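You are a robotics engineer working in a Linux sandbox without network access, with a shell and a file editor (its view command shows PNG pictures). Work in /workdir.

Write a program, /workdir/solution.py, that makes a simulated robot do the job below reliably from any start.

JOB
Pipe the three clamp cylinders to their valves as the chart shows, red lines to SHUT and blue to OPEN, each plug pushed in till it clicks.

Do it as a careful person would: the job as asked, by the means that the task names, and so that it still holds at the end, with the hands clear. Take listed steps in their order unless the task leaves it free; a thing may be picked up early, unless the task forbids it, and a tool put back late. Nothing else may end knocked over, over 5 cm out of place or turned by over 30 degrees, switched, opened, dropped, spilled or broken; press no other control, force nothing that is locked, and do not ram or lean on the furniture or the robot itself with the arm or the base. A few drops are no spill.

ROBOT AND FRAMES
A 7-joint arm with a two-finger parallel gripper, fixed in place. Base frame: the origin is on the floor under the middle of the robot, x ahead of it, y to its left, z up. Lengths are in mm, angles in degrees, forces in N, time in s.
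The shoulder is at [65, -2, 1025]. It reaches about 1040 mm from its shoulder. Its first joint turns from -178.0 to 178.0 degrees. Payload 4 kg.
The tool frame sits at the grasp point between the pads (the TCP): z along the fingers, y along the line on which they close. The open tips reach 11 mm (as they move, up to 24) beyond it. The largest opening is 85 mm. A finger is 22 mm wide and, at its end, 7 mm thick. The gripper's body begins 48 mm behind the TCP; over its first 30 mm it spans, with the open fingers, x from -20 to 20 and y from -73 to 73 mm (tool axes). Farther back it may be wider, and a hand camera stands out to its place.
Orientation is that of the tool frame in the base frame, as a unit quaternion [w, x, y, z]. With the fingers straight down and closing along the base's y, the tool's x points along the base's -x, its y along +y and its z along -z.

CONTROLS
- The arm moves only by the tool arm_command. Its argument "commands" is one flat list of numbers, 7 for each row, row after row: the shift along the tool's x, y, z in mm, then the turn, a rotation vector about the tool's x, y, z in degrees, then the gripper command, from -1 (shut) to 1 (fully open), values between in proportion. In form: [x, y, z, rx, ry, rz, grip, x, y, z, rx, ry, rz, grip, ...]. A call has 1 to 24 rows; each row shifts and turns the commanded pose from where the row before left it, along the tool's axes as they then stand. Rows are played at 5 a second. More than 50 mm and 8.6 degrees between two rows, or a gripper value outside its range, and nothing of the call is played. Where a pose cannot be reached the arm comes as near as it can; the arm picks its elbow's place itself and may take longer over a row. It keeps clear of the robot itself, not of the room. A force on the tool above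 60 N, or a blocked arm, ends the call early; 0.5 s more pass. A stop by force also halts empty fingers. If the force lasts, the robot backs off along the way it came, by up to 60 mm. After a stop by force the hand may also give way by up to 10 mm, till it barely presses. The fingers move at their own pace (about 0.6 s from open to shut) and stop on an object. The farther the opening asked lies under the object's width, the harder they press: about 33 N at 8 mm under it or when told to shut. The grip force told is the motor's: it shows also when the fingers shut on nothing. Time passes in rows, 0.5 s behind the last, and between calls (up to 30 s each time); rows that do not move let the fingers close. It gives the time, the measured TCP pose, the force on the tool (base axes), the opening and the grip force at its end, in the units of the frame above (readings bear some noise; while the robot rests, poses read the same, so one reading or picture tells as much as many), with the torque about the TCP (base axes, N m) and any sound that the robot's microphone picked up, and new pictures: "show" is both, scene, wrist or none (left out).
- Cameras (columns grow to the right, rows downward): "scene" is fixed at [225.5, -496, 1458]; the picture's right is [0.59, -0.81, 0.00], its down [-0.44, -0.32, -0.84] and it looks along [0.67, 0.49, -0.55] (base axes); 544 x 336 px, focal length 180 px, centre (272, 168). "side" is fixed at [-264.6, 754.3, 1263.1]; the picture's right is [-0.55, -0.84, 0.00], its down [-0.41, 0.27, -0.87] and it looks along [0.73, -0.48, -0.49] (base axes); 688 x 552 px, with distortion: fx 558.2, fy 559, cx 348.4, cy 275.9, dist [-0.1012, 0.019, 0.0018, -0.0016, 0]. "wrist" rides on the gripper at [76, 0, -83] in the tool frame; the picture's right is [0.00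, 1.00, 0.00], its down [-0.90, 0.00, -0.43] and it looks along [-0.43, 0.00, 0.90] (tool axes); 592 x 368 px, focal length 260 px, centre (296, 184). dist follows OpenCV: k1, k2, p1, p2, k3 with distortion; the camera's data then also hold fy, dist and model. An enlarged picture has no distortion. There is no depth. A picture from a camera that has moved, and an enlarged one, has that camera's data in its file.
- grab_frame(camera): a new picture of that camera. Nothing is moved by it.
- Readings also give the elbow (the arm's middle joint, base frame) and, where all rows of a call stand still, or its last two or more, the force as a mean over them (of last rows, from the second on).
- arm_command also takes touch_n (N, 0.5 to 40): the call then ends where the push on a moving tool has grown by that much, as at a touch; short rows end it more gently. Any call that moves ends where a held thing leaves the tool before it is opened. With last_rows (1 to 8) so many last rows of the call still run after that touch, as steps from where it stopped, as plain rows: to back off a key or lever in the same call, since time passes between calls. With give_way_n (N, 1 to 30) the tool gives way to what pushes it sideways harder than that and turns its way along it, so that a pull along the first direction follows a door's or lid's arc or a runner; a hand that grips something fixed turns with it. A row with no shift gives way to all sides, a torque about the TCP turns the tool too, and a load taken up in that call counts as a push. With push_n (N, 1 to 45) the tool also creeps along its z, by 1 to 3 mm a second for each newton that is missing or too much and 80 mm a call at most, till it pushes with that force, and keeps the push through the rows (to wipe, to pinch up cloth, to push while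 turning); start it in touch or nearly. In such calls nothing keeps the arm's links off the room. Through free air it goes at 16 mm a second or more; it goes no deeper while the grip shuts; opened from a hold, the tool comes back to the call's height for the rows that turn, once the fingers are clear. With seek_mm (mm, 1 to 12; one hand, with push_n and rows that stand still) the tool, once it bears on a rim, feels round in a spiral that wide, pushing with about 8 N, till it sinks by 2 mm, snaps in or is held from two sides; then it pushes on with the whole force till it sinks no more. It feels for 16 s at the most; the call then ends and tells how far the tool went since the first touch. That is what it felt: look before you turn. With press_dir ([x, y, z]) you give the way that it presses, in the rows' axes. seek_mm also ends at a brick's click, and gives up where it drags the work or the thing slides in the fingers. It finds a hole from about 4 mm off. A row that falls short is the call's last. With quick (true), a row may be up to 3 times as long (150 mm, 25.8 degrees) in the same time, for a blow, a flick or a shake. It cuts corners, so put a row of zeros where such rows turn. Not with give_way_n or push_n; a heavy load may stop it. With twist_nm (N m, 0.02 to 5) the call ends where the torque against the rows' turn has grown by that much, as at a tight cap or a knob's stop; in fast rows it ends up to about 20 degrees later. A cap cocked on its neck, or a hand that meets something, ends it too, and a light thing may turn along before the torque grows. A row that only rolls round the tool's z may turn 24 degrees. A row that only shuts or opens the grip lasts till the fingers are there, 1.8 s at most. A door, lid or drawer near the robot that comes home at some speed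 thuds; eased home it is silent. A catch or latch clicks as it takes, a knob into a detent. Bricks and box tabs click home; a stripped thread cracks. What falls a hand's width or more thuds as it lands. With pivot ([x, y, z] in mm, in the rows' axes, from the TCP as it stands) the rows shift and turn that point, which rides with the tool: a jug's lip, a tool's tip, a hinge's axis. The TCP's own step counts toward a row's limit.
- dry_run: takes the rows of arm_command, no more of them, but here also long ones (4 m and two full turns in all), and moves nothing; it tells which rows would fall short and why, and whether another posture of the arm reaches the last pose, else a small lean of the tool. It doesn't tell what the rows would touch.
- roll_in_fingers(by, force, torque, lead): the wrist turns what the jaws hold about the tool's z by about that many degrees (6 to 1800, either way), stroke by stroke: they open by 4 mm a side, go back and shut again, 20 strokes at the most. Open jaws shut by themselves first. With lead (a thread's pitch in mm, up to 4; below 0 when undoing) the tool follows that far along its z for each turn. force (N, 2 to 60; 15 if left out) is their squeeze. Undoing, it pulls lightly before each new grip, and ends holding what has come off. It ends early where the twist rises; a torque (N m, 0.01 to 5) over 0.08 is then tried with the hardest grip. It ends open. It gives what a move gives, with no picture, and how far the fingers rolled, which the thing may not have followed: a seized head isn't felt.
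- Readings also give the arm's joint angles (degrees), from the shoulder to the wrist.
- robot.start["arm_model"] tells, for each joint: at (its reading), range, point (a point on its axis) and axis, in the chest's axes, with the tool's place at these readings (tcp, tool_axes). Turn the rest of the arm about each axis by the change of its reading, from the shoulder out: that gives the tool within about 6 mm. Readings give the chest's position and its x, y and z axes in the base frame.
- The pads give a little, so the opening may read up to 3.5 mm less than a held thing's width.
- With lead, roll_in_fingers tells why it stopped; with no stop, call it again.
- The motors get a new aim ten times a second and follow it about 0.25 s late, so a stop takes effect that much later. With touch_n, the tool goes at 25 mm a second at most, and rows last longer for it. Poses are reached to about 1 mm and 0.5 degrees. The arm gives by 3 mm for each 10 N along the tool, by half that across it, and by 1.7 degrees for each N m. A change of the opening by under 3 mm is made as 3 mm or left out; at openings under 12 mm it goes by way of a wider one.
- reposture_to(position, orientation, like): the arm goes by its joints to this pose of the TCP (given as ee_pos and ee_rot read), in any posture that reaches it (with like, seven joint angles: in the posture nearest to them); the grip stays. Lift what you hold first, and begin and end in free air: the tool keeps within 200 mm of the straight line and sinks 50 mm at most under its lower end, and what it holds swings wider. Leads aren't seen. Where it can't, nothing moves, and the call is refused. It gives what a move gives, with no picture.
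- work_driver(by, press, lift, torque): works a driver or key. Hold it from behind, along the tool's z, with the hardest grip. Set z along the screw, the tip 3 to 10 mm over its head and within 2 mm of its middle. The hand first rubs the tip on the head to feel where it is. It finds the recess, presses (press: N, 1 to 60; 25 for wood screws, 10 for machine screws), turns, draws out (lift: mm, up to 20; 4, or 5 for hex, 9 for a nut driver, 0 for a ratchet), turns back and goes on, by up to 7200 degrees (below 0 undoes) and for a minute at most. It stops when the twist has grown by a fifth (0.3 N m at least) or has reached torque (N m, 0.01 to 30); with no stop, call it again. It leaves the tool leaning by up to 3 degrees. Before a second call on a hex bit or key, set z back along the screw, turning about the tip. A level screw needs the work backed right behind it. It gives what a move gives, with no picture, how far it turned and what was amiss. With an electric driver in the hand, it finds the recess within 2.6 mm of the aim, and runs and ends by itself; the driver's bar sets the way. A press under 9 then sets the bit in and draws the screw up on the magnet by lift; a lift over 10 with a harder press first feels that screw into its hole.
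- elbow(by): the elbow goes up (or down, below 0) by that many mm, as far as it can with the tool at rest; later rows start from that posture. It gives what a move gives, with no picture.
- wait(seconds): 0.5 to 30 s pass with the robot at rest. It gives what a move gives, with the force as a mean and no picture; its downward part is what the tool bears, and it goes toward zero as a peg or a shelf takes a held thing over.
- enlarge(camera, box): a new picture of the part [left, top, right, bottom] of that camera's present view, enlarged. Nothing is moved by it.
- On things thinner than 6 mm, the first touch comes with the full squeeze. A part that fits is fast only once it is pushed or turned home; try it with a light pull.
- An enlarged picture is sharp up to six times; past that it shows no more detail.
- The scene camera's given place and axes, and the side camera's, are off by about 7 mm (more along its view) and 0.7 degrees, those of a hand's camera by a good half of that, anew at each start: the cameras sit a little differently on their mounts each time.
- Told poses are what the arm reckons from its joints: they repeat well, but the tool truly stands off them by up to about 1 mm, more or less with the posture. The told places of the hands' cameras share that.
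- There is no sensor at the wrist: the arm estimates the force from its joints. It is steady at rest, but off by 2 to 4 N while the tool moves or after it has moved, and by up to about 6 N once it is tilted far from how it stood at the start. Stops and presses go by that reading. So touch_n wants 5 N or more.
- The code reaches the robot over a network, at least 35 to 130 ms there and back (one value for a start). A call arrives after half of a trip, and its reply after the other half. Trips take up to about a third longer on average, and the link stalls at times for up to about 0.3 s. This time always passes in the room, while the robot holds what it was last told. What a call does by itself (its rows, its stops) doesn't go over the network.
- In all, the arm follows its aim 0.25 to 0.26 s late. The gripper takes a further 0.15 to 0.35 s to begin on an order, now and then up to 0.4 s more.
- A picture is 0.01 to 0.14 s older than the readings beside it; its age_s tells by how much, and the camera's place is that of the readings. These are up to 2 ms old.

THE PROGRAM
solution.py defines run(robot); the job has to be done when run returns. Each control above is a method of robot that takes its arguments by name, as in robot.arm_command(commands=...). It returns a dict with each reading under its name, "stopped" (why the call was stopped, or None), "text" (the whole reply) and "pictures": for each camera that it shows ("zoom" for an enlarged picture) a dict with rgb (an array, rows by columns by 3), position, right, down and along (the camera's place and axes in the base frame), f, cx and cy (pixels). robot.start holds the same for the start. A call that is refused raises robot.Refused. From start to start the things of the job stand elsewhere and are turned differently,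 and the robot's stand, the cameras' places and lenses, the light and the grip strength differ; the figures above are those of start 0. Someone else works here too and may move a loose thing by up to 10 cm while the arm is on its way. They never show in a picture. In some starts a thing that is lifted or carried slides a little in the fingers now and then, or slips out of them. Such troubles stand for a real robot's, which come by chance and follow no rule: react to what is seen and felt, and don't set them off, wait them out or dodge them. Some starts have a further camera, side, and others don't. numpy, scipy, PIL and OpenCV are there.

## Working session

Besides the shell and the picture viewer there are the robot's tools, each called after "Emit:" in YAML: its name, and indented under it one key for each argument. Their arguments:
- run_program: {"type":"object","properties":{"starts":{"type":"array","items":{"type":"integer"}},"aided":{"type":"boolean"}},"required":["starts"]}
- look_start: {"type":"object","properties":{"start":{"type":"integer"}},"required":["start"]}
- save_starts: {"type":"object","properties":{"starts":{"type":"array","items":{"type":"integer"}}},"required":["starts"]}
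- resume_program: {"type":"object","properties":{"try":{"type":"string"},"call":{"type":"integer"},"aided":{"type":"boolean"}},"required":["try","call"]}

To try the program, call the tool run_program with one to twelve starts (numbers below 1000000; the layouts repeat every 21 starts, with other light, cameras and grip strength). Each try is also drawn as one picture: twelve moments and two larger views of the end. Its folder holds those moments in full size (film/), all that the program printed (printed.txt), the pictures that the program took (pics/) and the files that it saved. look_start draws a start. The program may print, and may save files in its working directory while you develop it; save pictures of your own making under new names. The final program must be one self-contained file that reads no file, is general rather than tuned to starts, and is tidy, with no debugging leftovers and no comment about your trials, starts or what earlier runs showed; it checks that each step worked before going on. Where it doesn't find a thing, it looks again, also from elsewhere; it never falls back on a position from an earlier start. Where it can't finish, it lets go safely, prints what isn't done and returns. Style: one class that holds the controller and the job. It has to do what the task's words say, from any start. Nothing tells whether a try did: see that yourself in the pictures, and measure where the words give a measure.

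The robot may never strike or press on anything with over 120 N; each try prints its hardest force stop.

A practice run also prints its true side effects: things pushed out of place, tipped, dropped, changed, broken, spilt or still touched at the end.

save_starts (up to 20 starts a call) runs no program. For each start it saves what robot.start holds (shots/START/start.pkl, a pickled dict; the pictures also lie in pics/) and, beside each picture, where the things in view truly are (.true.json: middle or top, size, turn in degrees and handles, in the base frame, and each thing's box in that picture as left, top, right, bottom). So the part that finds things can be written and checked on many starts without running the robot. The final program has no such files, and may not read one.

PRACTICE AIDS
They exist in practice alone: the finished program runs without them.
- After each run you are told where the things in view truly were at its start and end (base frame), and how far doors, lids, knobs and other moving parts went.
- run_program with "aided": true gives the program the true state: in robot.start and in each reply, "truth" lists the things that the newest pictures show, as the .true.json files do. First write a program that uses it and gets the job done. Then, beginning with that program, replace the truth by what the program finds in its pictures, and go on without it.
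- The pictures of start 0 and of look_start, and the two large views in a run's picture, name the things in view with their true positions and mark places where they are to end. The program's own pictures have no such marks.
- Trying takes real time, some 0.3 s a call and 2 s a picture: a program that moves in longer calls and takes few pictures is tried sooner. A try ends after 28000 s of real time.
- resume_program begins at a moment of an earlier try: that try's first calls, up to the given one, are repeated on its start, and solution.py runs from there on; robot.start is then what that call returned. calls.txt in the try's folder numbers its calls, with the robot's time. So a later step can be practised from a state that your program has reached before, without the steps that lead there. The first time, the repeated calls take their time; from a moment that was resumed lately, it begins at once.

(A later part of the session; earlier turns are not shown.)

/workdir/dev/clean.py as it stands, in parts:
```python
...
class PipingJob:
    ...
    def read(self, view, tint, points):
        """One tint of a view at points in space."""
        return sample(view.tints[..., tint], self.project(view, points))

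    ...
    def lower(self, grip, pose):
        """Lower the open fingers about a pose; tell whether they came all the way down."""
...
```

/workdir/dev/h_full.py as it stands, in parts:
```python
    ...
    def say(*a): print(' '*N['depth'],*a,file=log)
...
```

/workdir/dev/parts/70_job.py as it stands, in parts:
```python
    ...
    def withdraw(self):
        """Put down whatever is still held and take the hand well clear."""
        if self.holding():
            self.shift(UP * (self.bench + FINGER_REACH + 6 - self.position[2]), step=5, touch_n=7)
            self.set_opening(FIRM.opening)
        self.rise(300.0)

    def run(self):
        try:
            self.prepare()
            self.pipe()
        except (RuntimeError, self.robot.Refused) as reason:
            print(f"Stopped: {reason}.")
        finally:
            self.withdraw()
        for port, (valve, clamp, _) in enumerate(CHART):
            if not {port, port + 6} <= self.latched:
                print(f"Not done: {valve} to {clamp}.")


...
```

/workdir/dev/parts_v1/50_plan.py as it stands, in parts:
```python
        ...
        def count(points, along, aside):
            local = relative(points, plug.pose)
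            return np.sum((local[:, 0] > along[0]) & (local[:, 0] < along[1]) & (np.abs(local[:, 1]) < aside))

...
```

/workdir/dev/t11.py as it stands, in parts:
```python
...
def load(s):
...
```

```bash
cd /workdir && ls runs | tail -22 && sed -n 1,200p dev/h_full.py && tail -60 runs/027_start24/log.txt
```

```text
025_start18
025_start19
025_start20
025_start8
026_start18
026_start22
026_start26
026_start30
026_start33
026_start36
027_start23
027_start24
027_start25
027_start27
027_start28
027_start29
027_start31
027_start32
027_start34
027_start35
027_start37
027_start38

# ---- development harness
import pickle, time, traceback
np.set_printoptions(suppress=True,precision=1,linewidth=250)
def run(robot):
    j=PipingJob(robot); log=open('log.txt','w',buffering=1); N=dict(call=0,depth=0,sv=0); ev=[]; acts=open('acts.pkl','wb')
    KNOWN={'stopped','text','clock','ee_pos','ee_rot','wrist_force','moment','grip_width','gripper_force','joint angles','elbow','chest position','chest axes','pictures','truth','mean force'}
    def say(*a): print(' '*N['depth'],*a,file=log)
    class Proxy:
        start=robot.start; Refused=robot.Refused
        def __getattr__(s,name):
            def f(**kw):
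                N['call']+=1; r=getattr(robot,name)(**kw)
                if 'ee_pos' in r:
                    p=np.array(r['ee_pos']); q=j.in_jig(p) if j.ports is not None else p
                    F=np.array(r['wrist_force']); F=np.array([F@ahead(j.heading-90),F@ahead(j.heading),F[2]]) if j.ports is not None else F
                    extra=[x for x in r['text'].split('\n') if x.split(':')[0] not in KNOWN|{"joints allow a turn about the tool's z of"} and x!=r['stopped']]
                    st=(r['stopped'] or '').replace('stopped in ','').replace('the force on the tool changed by as much as','F')[:70].split(' was asked')[0]
                    if r['stopped'] and ('touch_n' not in kw or kw['touch_n'] in (SNAG,2*SNAG) or 'left' in st): ev.append('<slip>' if 'left the' in st else '<'+st[-23:]+'>' if kw.get('touch_n') else '<'+st[7:30]+'>')
                    say(f"#{N['call']}",name[:4] if name[0]!='a' else len(kw['commands'])//7,kw.get('touch_n',''),q,'F',F.round(),'w',r['grip_width'],'t',round(r['clock']),'J',*np.round(r['joint angles']).astype(int)[[2,4,5,6]],st,' '.join(extra)[:140])
                elif 'truth' in r and j.ports is not None:
                    T=[t for t in r['truth'] if 'plug' in t['name']]
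                    if T:
                        t=min(T,key=lambda t:np.linalg.norm(t['centre']-j.position))
                        if np.linalg.norm(t['centre']-j.position)<110: say(f"#{N['call']} truth",j.in_jig(np.array(t['centre'])),t['yaw'],t['tilt'],'in tool',j.axes.T@(t['centre']-j.position))
                return r
            return f
    j.robot=Proxy()
    def short(x):
        if isinstance(x,Record):
            if hasattr(x,'lines'): return ''
            if hasattr(x,'rgb'): return 'view'
            if hasattr(x,'widths'): return 'FIRM' if x is FIRM else f'g(t{x.tilt:.0f} l{x.lean:.0f} u{x.turn:.0f} o{x.opening:.0f} b{x.back:.0f})'
            if hasattr(x,'price'): return f'task {short(x.ends[0])}->{x.port} p{x.price:.0f}'
            if hasattr(x,'grip'): return f'{short(x.grip)}@{short(x.pose)}'
            if hasattr(x,'pose'): return f"{'RB'[x.colour]}{short(x.pose)}"+(f's{x.score:.2f}' if hasattr(x,'score') else f'p{x.port}')
            if hasattr(x,'step'): return f'move {short(x.hold)} to {short(x.hold.pose+x.step)} rest {short(x.rest)} w{x.worth:.0f}'
        if isinstance(x,np.ndarray):
            if x.shape==(4,): return str(np.r_[j.in_jig(x[:3])[:2],wrap(x[3]-j.heading)].round().astype(int))
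            return str(x) if x.size<7 else '..'
        return f'{x:.1f}' if isinstance(x,float) else str(x)[:40]
    def wrapm(name,tag=None,quiet=False):
        f=getattr(j,name)
        def g(*a,**k):
            if not quiet: say('>',name,*[short(x) for x in a],f"(#{N['call']})")
            N['depth']+=1; c0=N['call']
            if name=='survey': pickle.dump({k:getattr(j,k) for k in ('mount','bench','ports','heading','bench_colour','plugged','latched','work_area','mishaps','given_up')},open(f"state{c0}.pkl",'wb'))
            try: r=f(*a,**k)
            finally: N['depth']-=1
            if r is not None or quiet: say('<',name,*([short(x) for x in a] if quiet else []),short(r))
            if tag: ev.append(tag(a,r))
            if name=='survey' and r is not None:
                v=r.view; im=v.rgb[:,:,::-1].copy(); say('sv',N['sv'],'emptied',r.emptied)
                for l in r.lines:
                    cv2.polylines(im,[np.int32(j.project(v,l.path)*16)],False,(0,255,0),1,cv2.LINE_AA,4)
                    say('  line',short(l.ends[0]),short(l.ends[1]),f'm{l.margin:.0f} L{np.linalg.norm(np.diff(l.path,axis=0),axis=1).sum():.0f}')
                for q in r.loops.values(): cv2.polylines(im,[np.int32(j.project(v,q.path)*16)],False,(255,255,255),1,cv2.LINE_AA,4)
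                for p in r.plugs: cv2.polylines(im,[np.int32(j.project(v,placed([[-24,-9,0],[24,-9,0],[30,0,0],[24,9,0],[-24,9,0]],p.pose))*16)],True,(0,255,255),1,cv2.LINE_AA,4)
                cv2.imwrite(f"sv{N['sv']:02d}_{c0}.jpg",im)
                pickle.dump(dict(view={k:x for k,x in vars(v).items() if k!='tints'},state=f'state{c0}.pkl'),open(f"sv{N['sv']:02d}.pkl",'wb')); N['sv']+=1
            return r
        setattr(j,name,g)
    for n in ('survey','feel_bench','carry','plug_in','lower','lay_down','measure_ports','shift_line','secure','inspect'): wrapm(n)
    for n in ('nose_in_hand','close_look'): wrapm(n,quiet=True)
    wrapm('freeing_move',lambda a,r:'' if r else '?',True); wrapm('clearing_move',lambda a,r:'C' if r else '',True)
    kind=lambda g:'f' if g is FIRM else 'p' if g.opening<15 else f'l{g.lean:.0f}/{g.tilt:.0f}' if g.lean or g.tilt else f'l{g.back:+.0f}' if g.back else 'l'
    wrapm('take',lambda a,r:kind(a[1].grip)+('u' if a[1].grip.turn else '')+('' if r is not None else '!'))
    wrapm('enter',lambda a,r:f'P{a[0]}'+('' if r else '!')); wrapm('push_home',lambda a,r:'' if j.clicked else 'NOCLICK')
    wrapm('standing_out',lambda a,r:'' if r is not None and r<1.2 else f'out{a[0]}:{short(r)}',True)
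    try:
        if 'RESUME' in globals():
            vars(j).update(RESUME); j.prepare=lambda:None
        j.run()
    except Exception: print(traceback.format_exc()[-700:])
    print(' '.join(e for e in ev if e)); say('mount',j.mount,'bench',j.bench)
  > secure 2 (#374)
    #375 truth [72.1 -9.3 39.4] -45.0 90 in tool [ 3.3  0.3 72. ]
   < standing_out 2 0.1
  #376 3  [ 72.  -29.5 170.4] F [ 2. -1.  1.] w 23.2 t 725 J -29 27 48 -26  
 > inspect 3 (#376)
  #377 6  [108.6 -31.1 107.3] F [ 2. -1.  1.] w 23.2 t 727 J -27 31 39 -26  
  > secure 3 (#377)
    #378 truth [144.3  -9.2  39.4] -45.0 90 in tool [ 3.6 35.8 71.2]
   < standing_out 3 0.1
  #379 3  [108.1 -30.8 171.3] F [ 1. -2.  2.] w 23.2 t 728 J -30 27 48 -23  
 > inspect 4 (#379)
  #380 6  [144.2 -30.9 107.7] F [ 2. -2.  1.] w 23.2 t 730 J -27 30 39 -21  
  > secure 4 (#380)
    #381 truth [144.3  -9.2  39.4] -45.0 90 in tool [ 3.2  0.  71.6]
   < standing_out 4 0.1
  #382 3  [143.8 -30.7 170.2] F [ 3. -1.  1.] w 23.2 t 732 J -31 27 48 -19  
 > inspect 5 (#382)
  #383 6  [179.8 -30.6 107.1] F [ 1. -1.  1.] w 23.2 t 733 J -28 29 39 -17  
  > secure 5 (#383)
    #384 truth [179.6  -9.2  39.4] -45.0 90 in tool [ 3.2 -0.2 70.9]
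   < standing_out 5 -0.0
  #385 3  [179.7 -30.4 170.8] F [ 2. -1.  1.] w 23.2 t 735 J -32 26 48 -14  
 > inspect 6 (#385)
  #386 6  [293.  -30.4 108.2] F [ 1. -2.  1.] w 23.2 t 736 J -31 27 42 -2  
  > secure 6 (#386)
    #387 truth [291.3  -9.2  39.4] 135.0 90 in tool [ 2.6 -1.7 71.9]
   < standing_out 6 0.2
  #388 3  [292.8 -30.  170.2] F [ 2. -2.  2.] w 23.2 t 738 J -34 25 50 -1  
 > inspect 7 (#388)
  #389 6  [327.4 -30.  108.1] F [ 1. -1.  2.] w 23.2 t 740 J -32 27 44 2  
  > secure 7 (#389)
    #390 truth [328.8  -9.9  39.4] 138.0 91 in tool [ 1.6  1.4 71.6]
   < standing_out 7 0.4
  #391 3  [327.6 -30.3 170. ] F [ 2. -1.  2.] w 23.2 t 741 J -34 24 52 4  
 > inspect 8 (#391)
  #392 6  [392.6 -29.9 107. ] F [ 2. -2.  0.] w 23.2 t 743 J -34 27 48 10  
  > secure 8 (#392)
    #393 truth [391.8  -9.1  39.4] -81.0 91 in tool [ 2.9 -0.5 70.7]
   < standing_out 8 0.1
  #394 3  [392.  -30.8 171.1] F [ 1. -1.  0.] w 23.2 t 744 J -36 24 56 11  
 > inspect 9 (#394)
  #395 6  [428.  -30.1 107.2] F [ 2. -2.  3.] w 23.2 t 746 J -33 25 50 13  
  > secure 9 (#395)
    #396 truth [391.8  -9.1  39.4] -81.0 91 in tool [  2.3 -36.2  70.9]
   < standing_out 9 -0.1
  #397 3  [428.2 -30.3 170.7] F [ 1. -1.  2.] w 23.2 t 747 J -36 24 59 14  
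 > inspect 10 (#397)
  #398 6  [492.2 -30.5 107.6] F [ 3. -2.  2.] w 23.2 t 749 J -34 25 56 21  
  > secure 10 (#398)
    #399 truth [492.2  -9.1  39.4] 135.0 90 in tool [ 3.1  0.1 71.4]
   < standing_out 10 0.1
  #400 3  [492.2 -29.8 170.9] F [ 1. -1.  1.] w 23.2 t 750 J -35 23 64 22  
 > inspect 11 (#400)
  #401 6  [528.2 -30.4 107.7] F [ 2. -1.  1.] w 23.2 t 752 J -35 25 61 25  
  > secure 11 (#401)
    #402 truth [527.5  -9.1  39.4] 136.0 91 in tool [ 3.  -0.5 71.5]
   < standing_out 11 0.1
  #403 3  [527.3 -30.1 170. ] F [ 2. -2.  2.] w 23.2 t 754 J -36 23 68 26  
 #404 5  [526.5 -30.6 299.7] F [ 2. -2.  2.] w 23.2 t 755 J -35 22 91 30  
 mount [-4.1 -3.4 -5.9 -0.2  0.2 -0.1] bench 740.6537335860792
```

```bash
cd /workdir && python3 - <<'E'
import re,glob,numpy as np
v=[];last=[]
for d in sorted(glob.glob('runs/02[67]_*')):
    L=open(d+'/log.txt').read()
    x=[(int(a),b) for a,b in re.findall(r'< standing_out (\d+) (\S+)',L)]
    v+=[float(b) for a,b in x if b!='None']
    fin={}
    for a,b in x: fin[a]=b
    last+= [float(b) for b in fin.values() if b!='None']
    print(d, 'max final',max(float(b) for b in fin.values()), 'None' , sum(b=='None' for a,b in x), re.findall(r' t (\d+) ',L)[-1], L.count('left the'))
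v=np.array(v); print(np.histogram(v,[-2,-.5,0,.3,.6,.9,1.2,1.4,1.6,2,4,30]))
print(np.histogram(last,[-2,-.5,0,.3,.6,.9,1.2,1.4,1.6,2,4,30]))
E
ls runs/027_start24; cat runs/027_start24/printed.txt; ls shots/0 shots/0/pics
```

```text
runs/026_start18 max final 0.6 None 0 697 1
runs/026_start22 max final 1.0 None 0 811 1
runs/026_start26 max final 0.6 None 0 876 1
runs/026_start30 max final 0.6 None 0 784 2
runs/026_start33 max final 0.9 None 0 797 0
runs/026_start36 max final 0.5 None 0 748 0
runs/027_start23 max final 0.7 None 0 730 0
runs/027_start24 max final 0.4 None 0 755 0
runs/027_start25 max final 0.5 None 0 714 0
runs/027_start27 max final 0.4 None 0 869 1
runs/027_start28 max final 0.6 None 0 793 0
runs/027_start29 max final 1.0 None 0 678 0
runs/027_start31 max final 0.9 None 0 777 1
runs/027_start32 max final 0.3 None 0 758 1
runs/027_start34 max final 0.3 None 0 686 0
runs/027_start35 max final 0.5 None 0 751 0
runs/027_start37 max final 0.4 None 0 690 0
runs/027_start38 max final 0.5 None 0 792 0
(array([  0,  23, 183, 177,  42,   6,   0,   2,   2,   0,   1]), array([-2. , -0.5,  0. ,  0.3,  0.6,  0.9,  1.2,  1.4,  1.6,  2. ,  4. ,
       30. ]))
(array([ 0, 12, 88, 94, 18,  4,  0,  0,  0,  0,  0]), array([-2. , -0.5,  0. ,  0.3,  0.6,  0.9,  1.2,  1.4,  1.6,  2. ,  4. ,
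       30. ]))
acts.pkl
calls.txt
film
film.png
log.txt
pics
printed.txt
solution.py
state107.pkl
state125.pkl
state145.pkl
state15.pkl
state168.pkl
state190.pkl
state210.pkl
state233.pkl
state256.pkl
state272.pkl
state28.pkl
state298.pkl
state321.pkl
state340.pkl
state364.pkl
state44.pkl
state65.pkl
state87.pkl
sv00.pkl
sv00_15.jpg
sv01.pkl
sv01_28.jpg
sv02.pkl
sv02_44.jpg
sv03.pkl
sv03_65.jpg
sv04.pkl
sv04_87.jpg
sv05.pkl
sv05_107.jpg
sv06.pkl
sv06_125.jpg
sv07.pkl
sv07_145.jpg
sv08.pkl
sv08_168.jpg
sv09.pkl
sv09_190.jpg
sv10.pkl
sv10_210.jpg
sv11.pkl
sv11_233.jpg
sv12.pkl
sv12_256.jpg
sv13.pkl
sv13_272.jpg
sv14.pkl
sv14_298.jpg
sv15.pkl
sv15_321.jpg
sv16.pkl
sv16_340.jpg
sv17.pkl
sv17_364.jpg
l14/0 f P0 f P6 f P3 l21/0 f P9 f P1 f P7 f P2 f P8 f P11 l f P5 ? f P4 p f P10
shots/0:
pics
start.pkl

shots/0/pics:
000_scene.json
000_scene.png
000_scene.true.json
000_side.json
000_side.png
000_side.true.json
000_wrist.json
000_wrist.png
000_wrist.true.json
```

```bash
cd /workdir && ls runs/027_start38/pics | head -20 && python3 -c "
import json;print(json.dumps(json.load(open('shots/3/pics/000_scene.true.json')))[:3000])"
```

```text
000_scene.json
000_scene.png
000_side.json
000_side.png
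000_wrist.json
000_wrist.png
004_wrist.json
004_wrist.png
006_zoom.json
006_zoom.png
009_zoom.json
009_zoom.png
011_zoom.json
011_zoom.png
014_zoom.json
014_zoom.png
016_zoom.json
016_zoom.png
019_zoom.json
019_zoom.png
{"time_s": 0.0, "things": [{"name": "red air line", "centre": [415.0, 181.0, 743.0], "corners": [[231.0, 369.0, 747.0], [598.0, -7.0, 747.0], [598.0, -7.0, 747.0], [231.0, 369.0, 747.0]], "top_z": 748.0, "box": [174, 86, 220, 231]}, {"name": "red air plug", "centre": [216.0, 385.0, 747.0], "size": [16.0, 14.0, 48.0], "yaw": 44.0, "tilt": 90, "foot_top_z": [736.0, 757.0], "box": [217, 230, 227, 252]}, {"name": "red air plug", "centre": [613.0, -23.0, 747.0], "size": [16.0, 14.0, 48.0], "yaw": 44.0, "tilt": 90, "foot_top_z": [736.0, 757.0], "box": [170, 77, 176, 88]}, {"name": "red air line", "centre": [399.0, 314.0, 743.0], "corners": [[211.0, 497.0, 747.0], [588.0, 131.0, 747.0], [588.0, 131.0, 747.0], [211.0, 497.0, 747.0]], "top_z": 748.0, "box": [151, 116, 198, 295]}, {"name": "red air plug", "centre": [195.0, 513.0, 747.0], "size": [16.0, 14.0, 48.0], "yaw": 46.0, "tilt": 90, "foot_top_z": [736.0, 757.0], "box": [195, 294, 207, 322]}, {"name": "red air plug", "centre": [604.0, 115.0, 747.0], "size": [16.0, 14.0, 48.0], "yaw": 46.0, "tilt": 90, "foot_top_z": [736.0, 757.0], "box": [147, 106, 153, 118]}, {"name": "red air line", "centre": [503.0, 338.0, 743.0], "corners": [[320.0, 527.0, 747.0], [685.0, 149.0, 747.0], [685.0, 149.0, 747.0], [320.0, 527.0, 747.0]], "top_z": 748.0, "box": [121, 112, 143, 288]}, {"name": "red air plug", "centre": [305.0, 543.0, 747.0], "size": [16.0, 14.0, 48.0], "yaw": 44.0, "tilt": 90, "foot_top_z": [736.0, 757.0], "box": [139, 287, 150, 314]}, {"name": "red air plug", "centre": [700.0, 133.0, 747.0], "size": [16.0, 14.0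, 48.0], "yaw": 44.0, "tilt": 90, "foot_top_z": [736.0, 757.0], "box": [117, 101, 124, 113]}, {"name": "blue air line", "centre": [488.0, 182.0, 743.0], "corners": [[299.0, 366.0, 747.0], [676.0, -1.0, 747.0], [676.0, -1.0, 747.0], [299.0, 366.0, 747.0]], "top_z": 748.0, "box": [153, 82, 194, 219]}, {"name": "blue air plug", "centre": [284.0, 381.0, 747.0], "size": [16.0, 14.0, 48.0], "yaw": 46.0, "tilt": 90, "foot_top_z": [736.0, 757.0], "box": [191, 218, 201, 239]}, {"name": "blue air plug", "centre": [692.0, -16.0, 747.0], "size": [16.0, 14.0, 48.0], "yaw": 46.0, "tilt": 90, "foot_top_z": [736.0, 757.0], "box": [149, 73, 155, 83]}, {"name": "blue air line", "centre": [570.0, 208.0, 743.0], "corners": [[377.0, 387.0, 747.0], [764.0, 30.0, 747.0], [764.0, 30.0, 747.0], [377.0, 387.0, 747.0]], "top_z": 748.0, "box": [125, 81, 160, 215]}, {"name": "blue air plug", "centre": [361.0, 402.0, 747.0], "size": [16.0, 14.0, 48.0], "yaw": 47.0, "tilt": 90, "foot_top_z": [736.0, 757.0], "box": [157, 215, 167, 235]}, {"name": "blue air plug", "centre": [780.0, 15.0, 747.0], "size": [16.0, 14.0, 48.0], "yaw": 47.0, "tilt": 90, "foot_top_z": [736.0, 757.0], "box": [122, 73, 128, 82]}, {"name": "blue air line", "centre": [628.0, 276.0, 743.0], "corners": [[439.0, 459.0, 747.0], [816.0, 92.0, 747.0], [816.0, 92.0, 747.0], [439.0, 459.0, 747.0]], "top_z": 748.0, "box": [100, 89, 119, 234]}]}
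```

```bash
cd /workdir && python3 - <<'E'
import glob,cv2,numpy as np
ims=[]
for d in sorted(glob.glob('runs/02[67]_*')):
    p=sorted(glob.glob(d+'/pics/*_wrist.png'))
    im=cv2.imread(p[-1] if len(p)<4 else p[2])
    im=im[0:150,60:540]
    cv2.putText(im,d[-7:],(2,140),0,0.5,(0,255,255),1)
    ims.append(im)
cv2.imwrite('dev/v.png',np.vstack([np.hstack(ims[i:i+3]) for i in range(0,18,3)]))
E
```

```text
(no output)
```

View /workdir/dev/v.png

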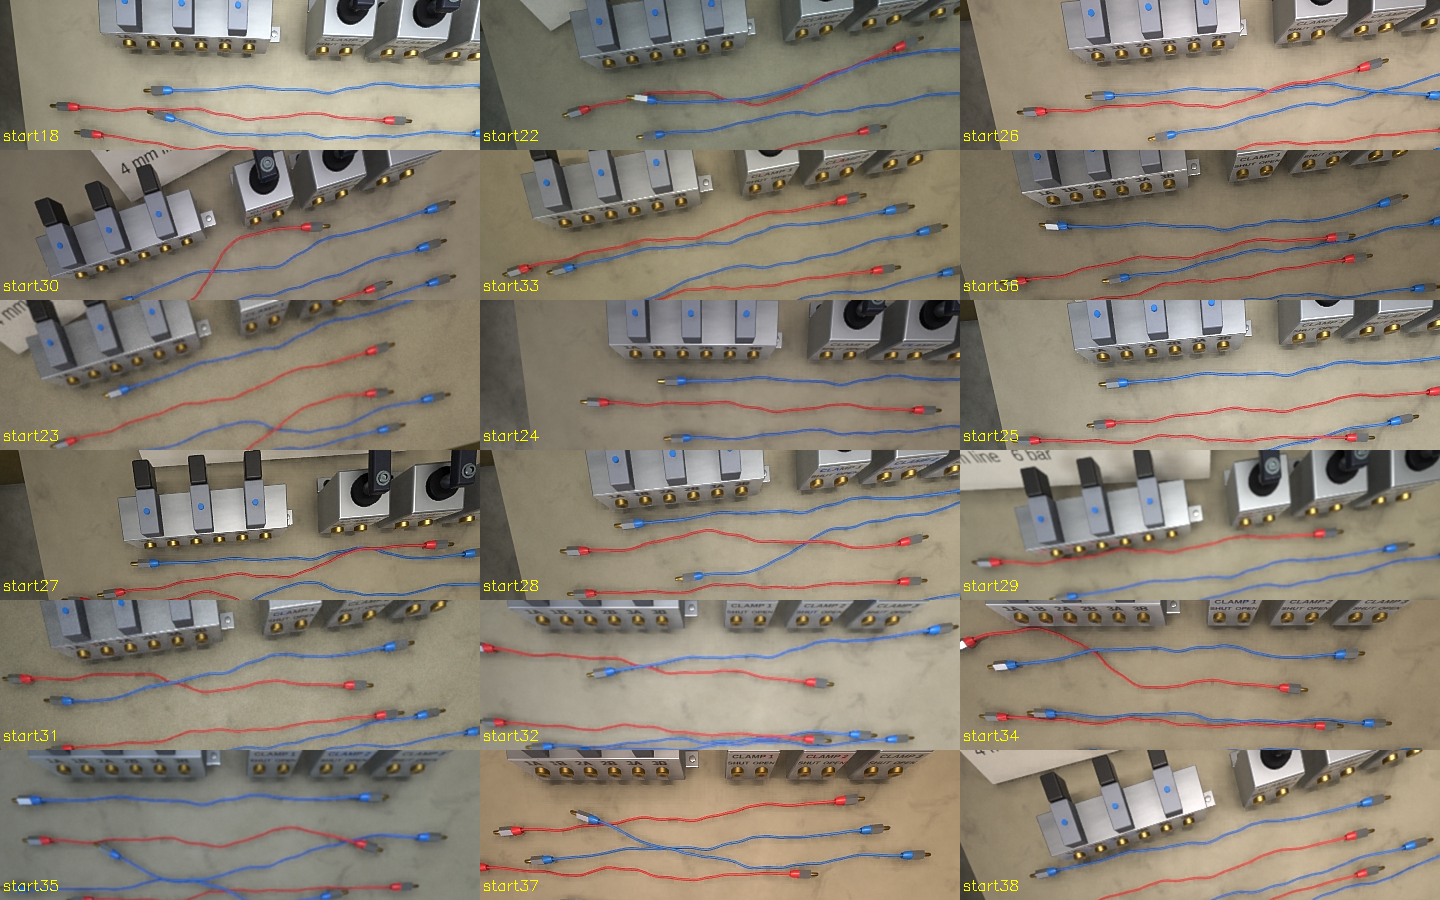

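```bash
cd /workdir && ls -la dev | head -100; ls runs | head -60
```

```text
total 28184
drwxr-xr-x 5 agent agent    4096 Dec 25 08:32 .
drwxr-xr-x 7 agent agent    4096 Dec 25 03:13 ..
-rw-r--r-- 1 agent agent    4640 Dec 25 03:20 base.py
-rw-r--r-- 1 agent agent     242 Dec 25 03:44 build.py
-rw-r--r-- 1 agent agent   77447 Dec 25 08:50 clean.py
-rw-r--r-- 1 agent agent    1450 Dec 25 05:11 e1.py
-rw-r--r-- 1 agent agent    1743 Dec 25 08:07 e10.py
-rw-r--r-- 1 agent agent    1413 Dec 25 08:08 e11.py
-rw-r--r-- 1 agent agent    4889 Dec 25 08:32 e12.py
-rw-r--r-- 1 agent agent    5921 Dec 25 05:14 e2.py
-rw-r--r-- 1 agent agent    3595 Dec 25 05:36 e3.py
-rw-r--r-- 1 agent agent    4619 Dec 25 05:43 e4.py
-rw-r--r-- 1 agent agent     299 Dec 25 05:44 e5.py
-rw-r--r-- 1 agent agent    7256 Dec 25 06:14 e6.py
-rw-r--r-- 1 agent agent   16292 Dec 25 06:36 e7.py
-rw-r--r-- 1 agent agent     472 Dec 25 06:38 e8.py
-rw-r--r-- 1 agent agent    1766 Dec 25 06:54 e9.py
-rw-r--r-- 1 agent agent     571 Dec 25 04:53 ed.py
-rw-r--r-- 1 agent agent     517 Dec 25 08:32 ev.sh
-rw-r--r-- 1 agent agent    5898 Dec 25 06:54 h_full.py
-rw-r--r-- 1 agent agent    1183 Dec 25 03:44 h_ports.py
-rw-r--r-- 1 agent agent    2168 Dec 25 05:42 h_x.py
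-rw-r--r-- 1 agent agent     283 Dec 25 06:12 lg.sh
-rw-r--r-- 1 agent agent     658 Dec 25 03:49 lib.py
-rw-r--r-- 1 agent agent    2780 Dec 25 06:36 lib2.py
-rw-r--r-- 1 agent agent 3214346 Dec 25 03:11 m_scene_a.png
-rw-r--r-- 1 agent agent 2474563 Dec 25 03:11 m_scene_b.png
-rw-r--r-- 1 agent agent 6427469 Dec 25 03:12 m_side_a.png
-rw-r--r-- 1 agent agent 4755069 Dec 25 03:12 m_side_b.png
-rw-r--r-- 1 agent agent 3905615 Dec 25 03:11 m_wrist_a.png
-rw-r--r-- 1 agent agent 2848508 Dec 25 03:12 m_wrist_b.png
-rw-r--r-- 1 agent agent     769 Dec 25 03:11 mont.py
drwxr-xr-x 2 agent agent    4096 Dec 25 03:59 parts
drwxr-xr-x 2 agent agent    4096 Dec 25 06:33 parts_023
drwxr-xr-x 2 agent agent    4096 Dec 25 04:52 parts_v1
-rw-r--r-- 1 agent agent   20152 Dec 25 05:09 portdata.pkl
-rw-r--r-- 1 agent agent     582 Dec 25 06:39 res.py
-rw-r--r-- 1 agent agent     381 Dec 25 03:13 show.py
-rw-r--r-- 1 agent agent     347 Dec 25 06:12 svs.py
-rw-r--r-- 1 agent agent     505 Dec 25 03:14 t1.py
-rw-r--r-- 1 agent agent     810 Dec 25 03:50 t10.py
-rw-r--r-- 1 agent agent    1653 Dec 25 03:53 t11.py
-rw-r--r-- 1 agent agent     403 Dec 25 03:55 t12.py
-rw-r--r-- 1 agent agent     837 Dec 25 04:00 t13.py
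-rw-r--r-- 1 agent agent    4877 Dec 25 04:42 t14.py
-rw-r--r-- 1 agent agent     471 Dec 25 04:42 t15.py
-rw-r--r-- 1 agent agent    1239 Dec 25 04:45 t16.py
-rw-r--r-- 1 agent agent    1395 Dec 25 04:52 t17.py
-rw-r--r-- 1 agent agent    1332 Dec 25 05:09 t18.py
-rw-r--r-- 1 agent agent    1813 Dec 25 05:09 t19.py
-rw-r--r-- 1 agent agent     977 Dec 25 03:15 t2.py
-rw-r--r-- 1 agent agent     766 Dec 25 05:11 t20.py
-rw-r--r-- 1 agent agent     241 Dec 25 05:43 t21.py
-rw-r--r-- 1 agent agent     814 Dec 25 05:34 t22.py
-rw-r--r-- 1 agent agent    1292 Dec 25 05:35 t23.py
-rw-r--r-- 1 agent agent     581 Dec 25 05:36 t24.py
-rw-r--r-- 1 agent agent     615 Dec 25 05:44 t25.py
-rw-r--r-- 1 agent agent     845 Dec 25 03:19 t3.py
-rw-r--r-- 1 agent agent     884 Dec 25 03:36 t4.py
-rw-r--r-- 1 agent agent     658 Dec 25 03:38 t5.py
-rw-r--r-- 1 agent agent     430 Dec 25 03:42 t6.py
-rw-r--r-- 1 agent agent     751 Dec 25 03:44 t7.py
-rw-r--r-- 1 agent agent    1071 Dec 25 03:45 t8.py
-rw-r--r-- 1 agent agent     592 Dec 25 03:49 t9.py
-rw-r--r-- 1 agent agent    1160 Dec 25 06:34 t_c.py
-rw-r--r-- 1 agent agent    1077 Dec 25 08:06 t_cal.py
-rw-r--r-- 1 agent agent     762 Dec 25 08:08 t_cal2.py
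-rw-r--r-- 1 agent agent     923 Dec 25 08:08 t_cal3.py
-rw-r--r-- 1 agent agent     337 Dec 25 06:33 t_det.py
-rw-r--r-- 1 agent agent      96 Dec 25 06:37 t_r.py
-rw-r--r-- 1 agent agent 1906229 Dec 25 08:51 v.png
-rw-r--r-- 1 agent agent 2916827 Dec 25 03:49 w.png
003_start0
004_start0
005_start0
006_start0
007_start0
008_start0
009_start0
010_start0
010_start1
010_start10
010_start11
010_start2
010_start3
010_start4
010_start5
010_start6
010_start7
010_start8
010_start9
011_start12
011_start13
011_start14
011_start15
011_start16
011_start17
011_start18
011_start19
011_start20
012_start12
012_start19
013_start13
013_start14
013_start15
013_start16
013_start17
013_start18
013_start19
013_start20
014_start0
015_start1
015_start15
015_start5
015_start9
016_start12
016_start4
016_start5
016_start7
017_start2
017_start3
017_start4
017_start7
018_start7
019_start7
020_start7
021_start7
022_start2
022_start6
022_start7
022_start8
023_start10
```

View /workdir/runs/027_start38/pics/000_side.png

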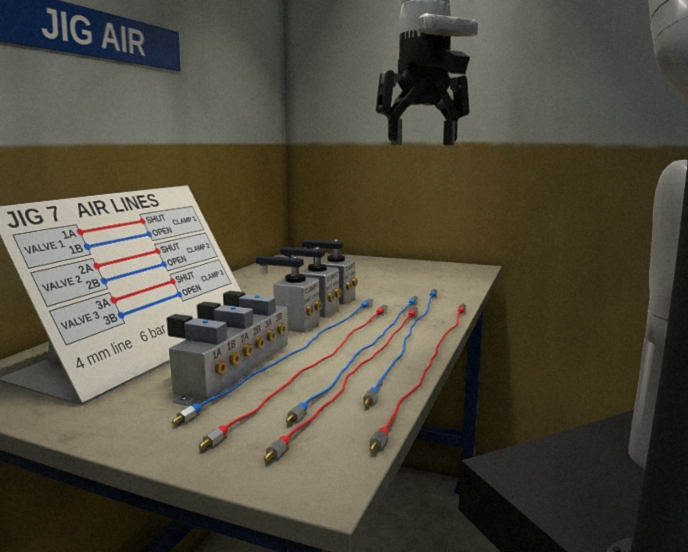

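```bash
cd /workdir && python3 - <<'E'
import glob,cv2,numpy as np,json,os
ims=[]
for s in range(21,40):
    best=None
    for cam in ('side','scene'):
        f=f'shots/{s}/pics/000_{cam}.true.json'
        if not os.path.exists(f): continue
        T=json.load(open(f))['things']
        c=[t for t in T if 'chart' in t['name'].lower()]
        if c:
            b=c[0]['box']; a=(b[2]-b[0])*(b[3]-b[1])
            if best is None or a>best[0]: best=(a,cam,b)
    if best is None:
        print(s,'no chart',{t['name'] for t in T}); continue
    im=cv2.imread(f'shots/{s}/pics/000_{best[1]}.png'); b=best[2]
    im=cv2.resize(im[max(0,b[1]):b[3],max(0,b[0]):b[2]],(280,220),interpolation=cv2.INTER_CUBIC)
    cv2.putText(im,str(s),(2,215),0,0.5,(0,255,255),1); ims.append(im)
while len(ims)%5: ims.append(ims[0]*0)
if ims: cv2.imwrite('dev/v.png',np.vstack([np.hstack(ims[i:i+5]) for i in range(0,len(ims),5)]))
E
```

```text
21 no chart {'blue air line', 'red air plug', 'blue air plug', 'red air line'}
22 no chart {'blue air line', 'red air plug', 'blue air plug', 'red air line'}
23 no chart {'blue air line', 'red air plug', 'blue air plug', 'red air line'}
24 no chart {'blue air line', 'red air plug', 'blue air plug', 'red air line'}
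25 no chart {'blue air line', 'red air plug', 'blue air plug', 'red air line'}
26 no chart {'blue air line', 'red air plug', 'blue air plug', 'red air line'}
27 no chart {'blue air line', 'red air plug', 'blue air plug', 'red air line'}
28 no chart {'blue air line', 'red air plug', 'blue air plug', 'red air line'}
29 no chart {'blue air line', 'red air plug', 'blue air plug', 'red air line'}
30 no chart {'blue air line', 'red air plug', 'blue air plug', 'red air line'}
31 no chart {'blue air line', 'red air plug', 'blue air plug', 'red air line'}
32 no chart {'blue air line', 'red air plug', 'blue air plug', 'red air line'}
33 no chart {'blue air line', 'red air plug', 'blue air plug', 'red air line'}
34 no chart {'blue air line', 'red air plug', 'blue air plug', 'red air line'}
35 no chart {'blue air line', 'red air plug', 'blue air plug', 'red air line'}
36 no chart {'blue air line', 'red air plug', 'blue air plug', 'red air line'}
37 no chart {'blue air line', 'red air plug', 'blue air plug', 'red air line'}
38 no chart {'blue air line', 'red air plug', 'blue air plug', 'red air line'}
39 no chart {'blue air line', 'red air plug', 'blue air plug', 'red air line'}
```

```bash
cd /workdir && python3 - <<'E'
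import glob,cv2,numpy as np,json,os,pickle
ims=[]
for s in range(21,40):
    st=pickle.load(open(f'shots/{s}/start.pkl','rb'))
    cam='side' if 'side' in st['pictures'] else 'scene'
    im=st['pictures'][cam]['rgb'][:,:,::-1]
    im=cv2.resize(im,(400,300),interpolation=cv2.INTER_AREA)
    im=np.ascontiguousarray(im); cv2.putText(im,f'{s} {cam}',(2,295),0,0.5,(0,255,255),1); ims.append(im)
while len(ims)%5: ims.append(ims[0]*0)
cv2.imwrite('dev/v.png',np.vstack([np.hstack(ims[i:i+5]) for i in range(0,len(ims),5)]))
E
```

```text
(no output)
```

View /workdir/dev/v.png

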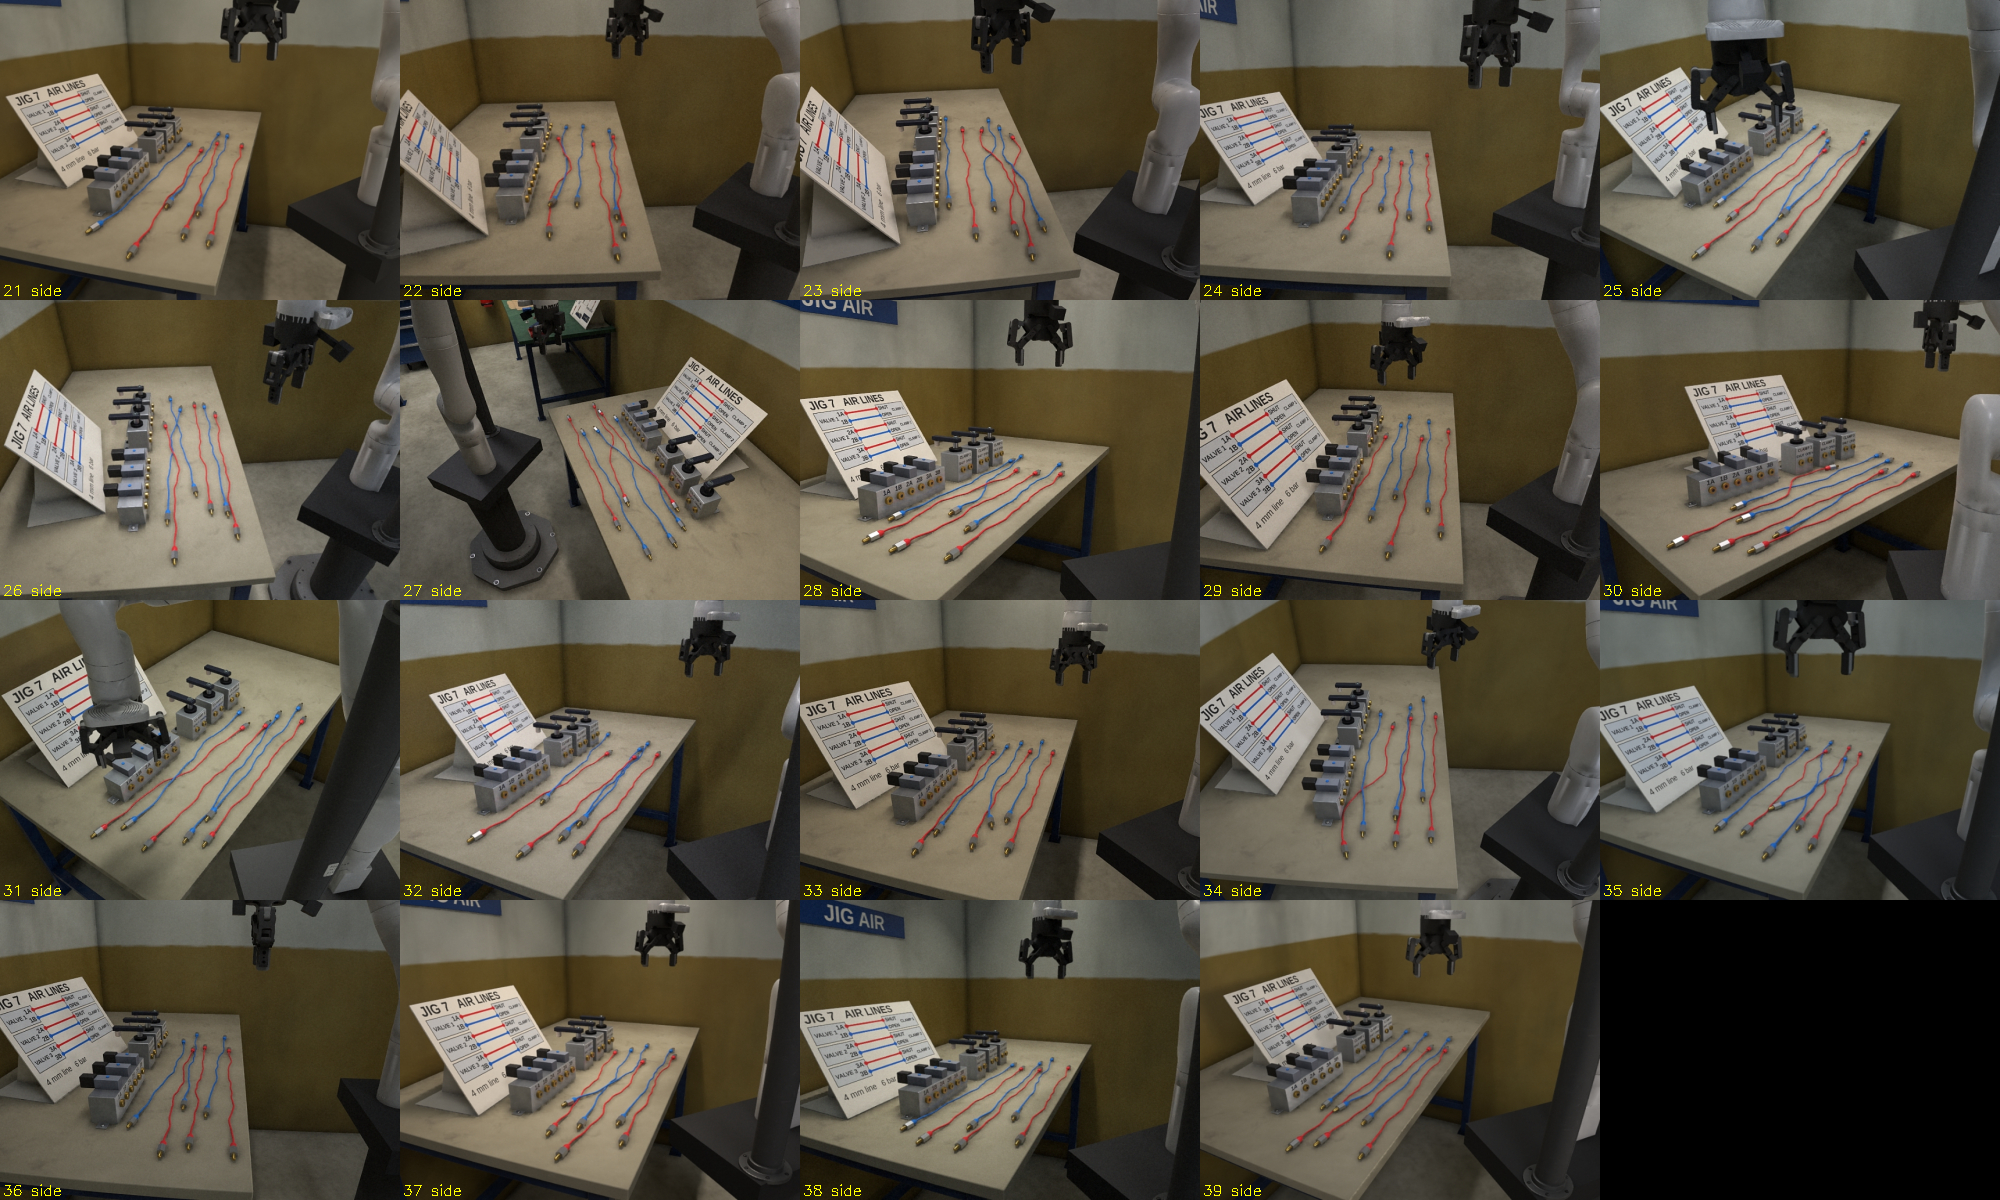

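```bash
cd /workdir && cat dev/build.py && tail -c 200 dev/parts/40_lines.py | cat -A | tail -4 && head -3 dev/parts/50_plan.py | cat -A && python3 - <<'E'
import re
p='dev/parts/40_lines.py'
s=open(p).read(); open(p,'w').write(s.rstrip('\n')+'\n')
E
python3 dev/build.py && python3 - <<'E'
import ast,re
s=open('/workdir/solution.py').read(); t=ast.parse(s)
names=set()
for n in ast.walk(t):
    if isinstance(n,ast.FunctionDef): names.add(n.name)
    if isinstance(n,ast.Name) and isinstance(n.ctx,ast.Store): names.add(n.id)
    if isinstance(n,ast.Attribute) and isinstance(n.ctx,ast.Store): names.add(n.attr)
    if isinstance(n,ast.alias): names.add(n.asname or n.name)
    if isinstance(n,ast.arg): names.add(n.arg)
print([n for n in names if len(re.findall(r'\b'+n+r'\b',s))<2])
for f in ast.walk(t):
    if isinstance(f,ast.FunctionDef):
        st={n.id for n in ast.walk(f) if isinstance(n,ast.Name) and isinstance(n.ctx,ast.Store)}|{a.arg for a in f.args.args}
        ld={n.id for n in ast.walk(f) if isinstance(n,ast.Name) and isinstance(n.ctx,ast.Load)}
        if st-ld-{'_','self'}: print(f.name,st-ld-{'_','self'})
print([s[:m.start()].count('\n') for m in re.finditer(r'\n\n\n    ',s)], max(map(len,s.split('\n'))))
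E
```

```text
import sys,glob
src=''.join(open(f).read() for f in sorted(glob.glob('/workdir/dev/parts/*.py')))
open('/workdir/dev/clean.py','w').write(src)
if len(sys.argv)>1: src+='\n'+open(sys.argv[1]).read()
open('/workdir/solution.py','w').write(src)
  rows, columns = np.nonzero(view.tints[::stride, ::stride, :2].max(-1) > 0.5)$
        return self.on_level(view, stride * np.column_stack([columns, rows]).astype(float), self.bench + HOSE_AXIS + 1)$
$
$
    # ------------------------------------------------------------------ choosing grips$
$
['__init__']
[] 120
```

```bash
cd /workdir && python3 - <<'E'
p='dev/parts/70_job.py'
s=open(p).read()
old='''        except (RuntimeError, self.robot.Refused) as reason:
            print(f"Stopped: {reason}.")
        finally:
            self.withdraw()
'''
new='''        except Exception as reason:
            print(f"Stopped: {reason}.")
        self.withdraw()
'''
assert old in s
open(p,'w').write(s.replace(old,new))
p='dev/h_full.py'
s=open(p).read()
old="""            finally: N['depth']-=1"""
new="""            except Exception: say(traceback.format_exc()); raise
            finally: N['depth']-=1"""
assert old in s
s=s.replace(old,new).replace("for n in ('survey',","for n in ('prepare','pipe','survey',")
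open(p,'w').write(s)
E
python3 dev/build.py && tail -22 solution.py && python3 -c "import solution"
```

```text
    def withdraw(self):
        """Put down whatever is still held and take the hand well clear."""
        if self.holding():
            self.shift(UP * (self.bench + FINGER_REACH + 6 - self.position[2]), step=5, touch_n=7)
            self.set_opening(FIRM.opening)
        self.rise(300.0)

    def run(self):
        try:
            self.prepare()
            self.pipe()
        except Exception as reason:
            print(f"Stopped: {reason}.")
        self.withdraw()
        for port, (valve, clamp, _) in enumerate(CHART):
            if not {port, port + 6} <= self.latched:
                print(f"Not done: {valve} to {clamp}.")


def run(robot):
    PipingJob(robot).run()
```

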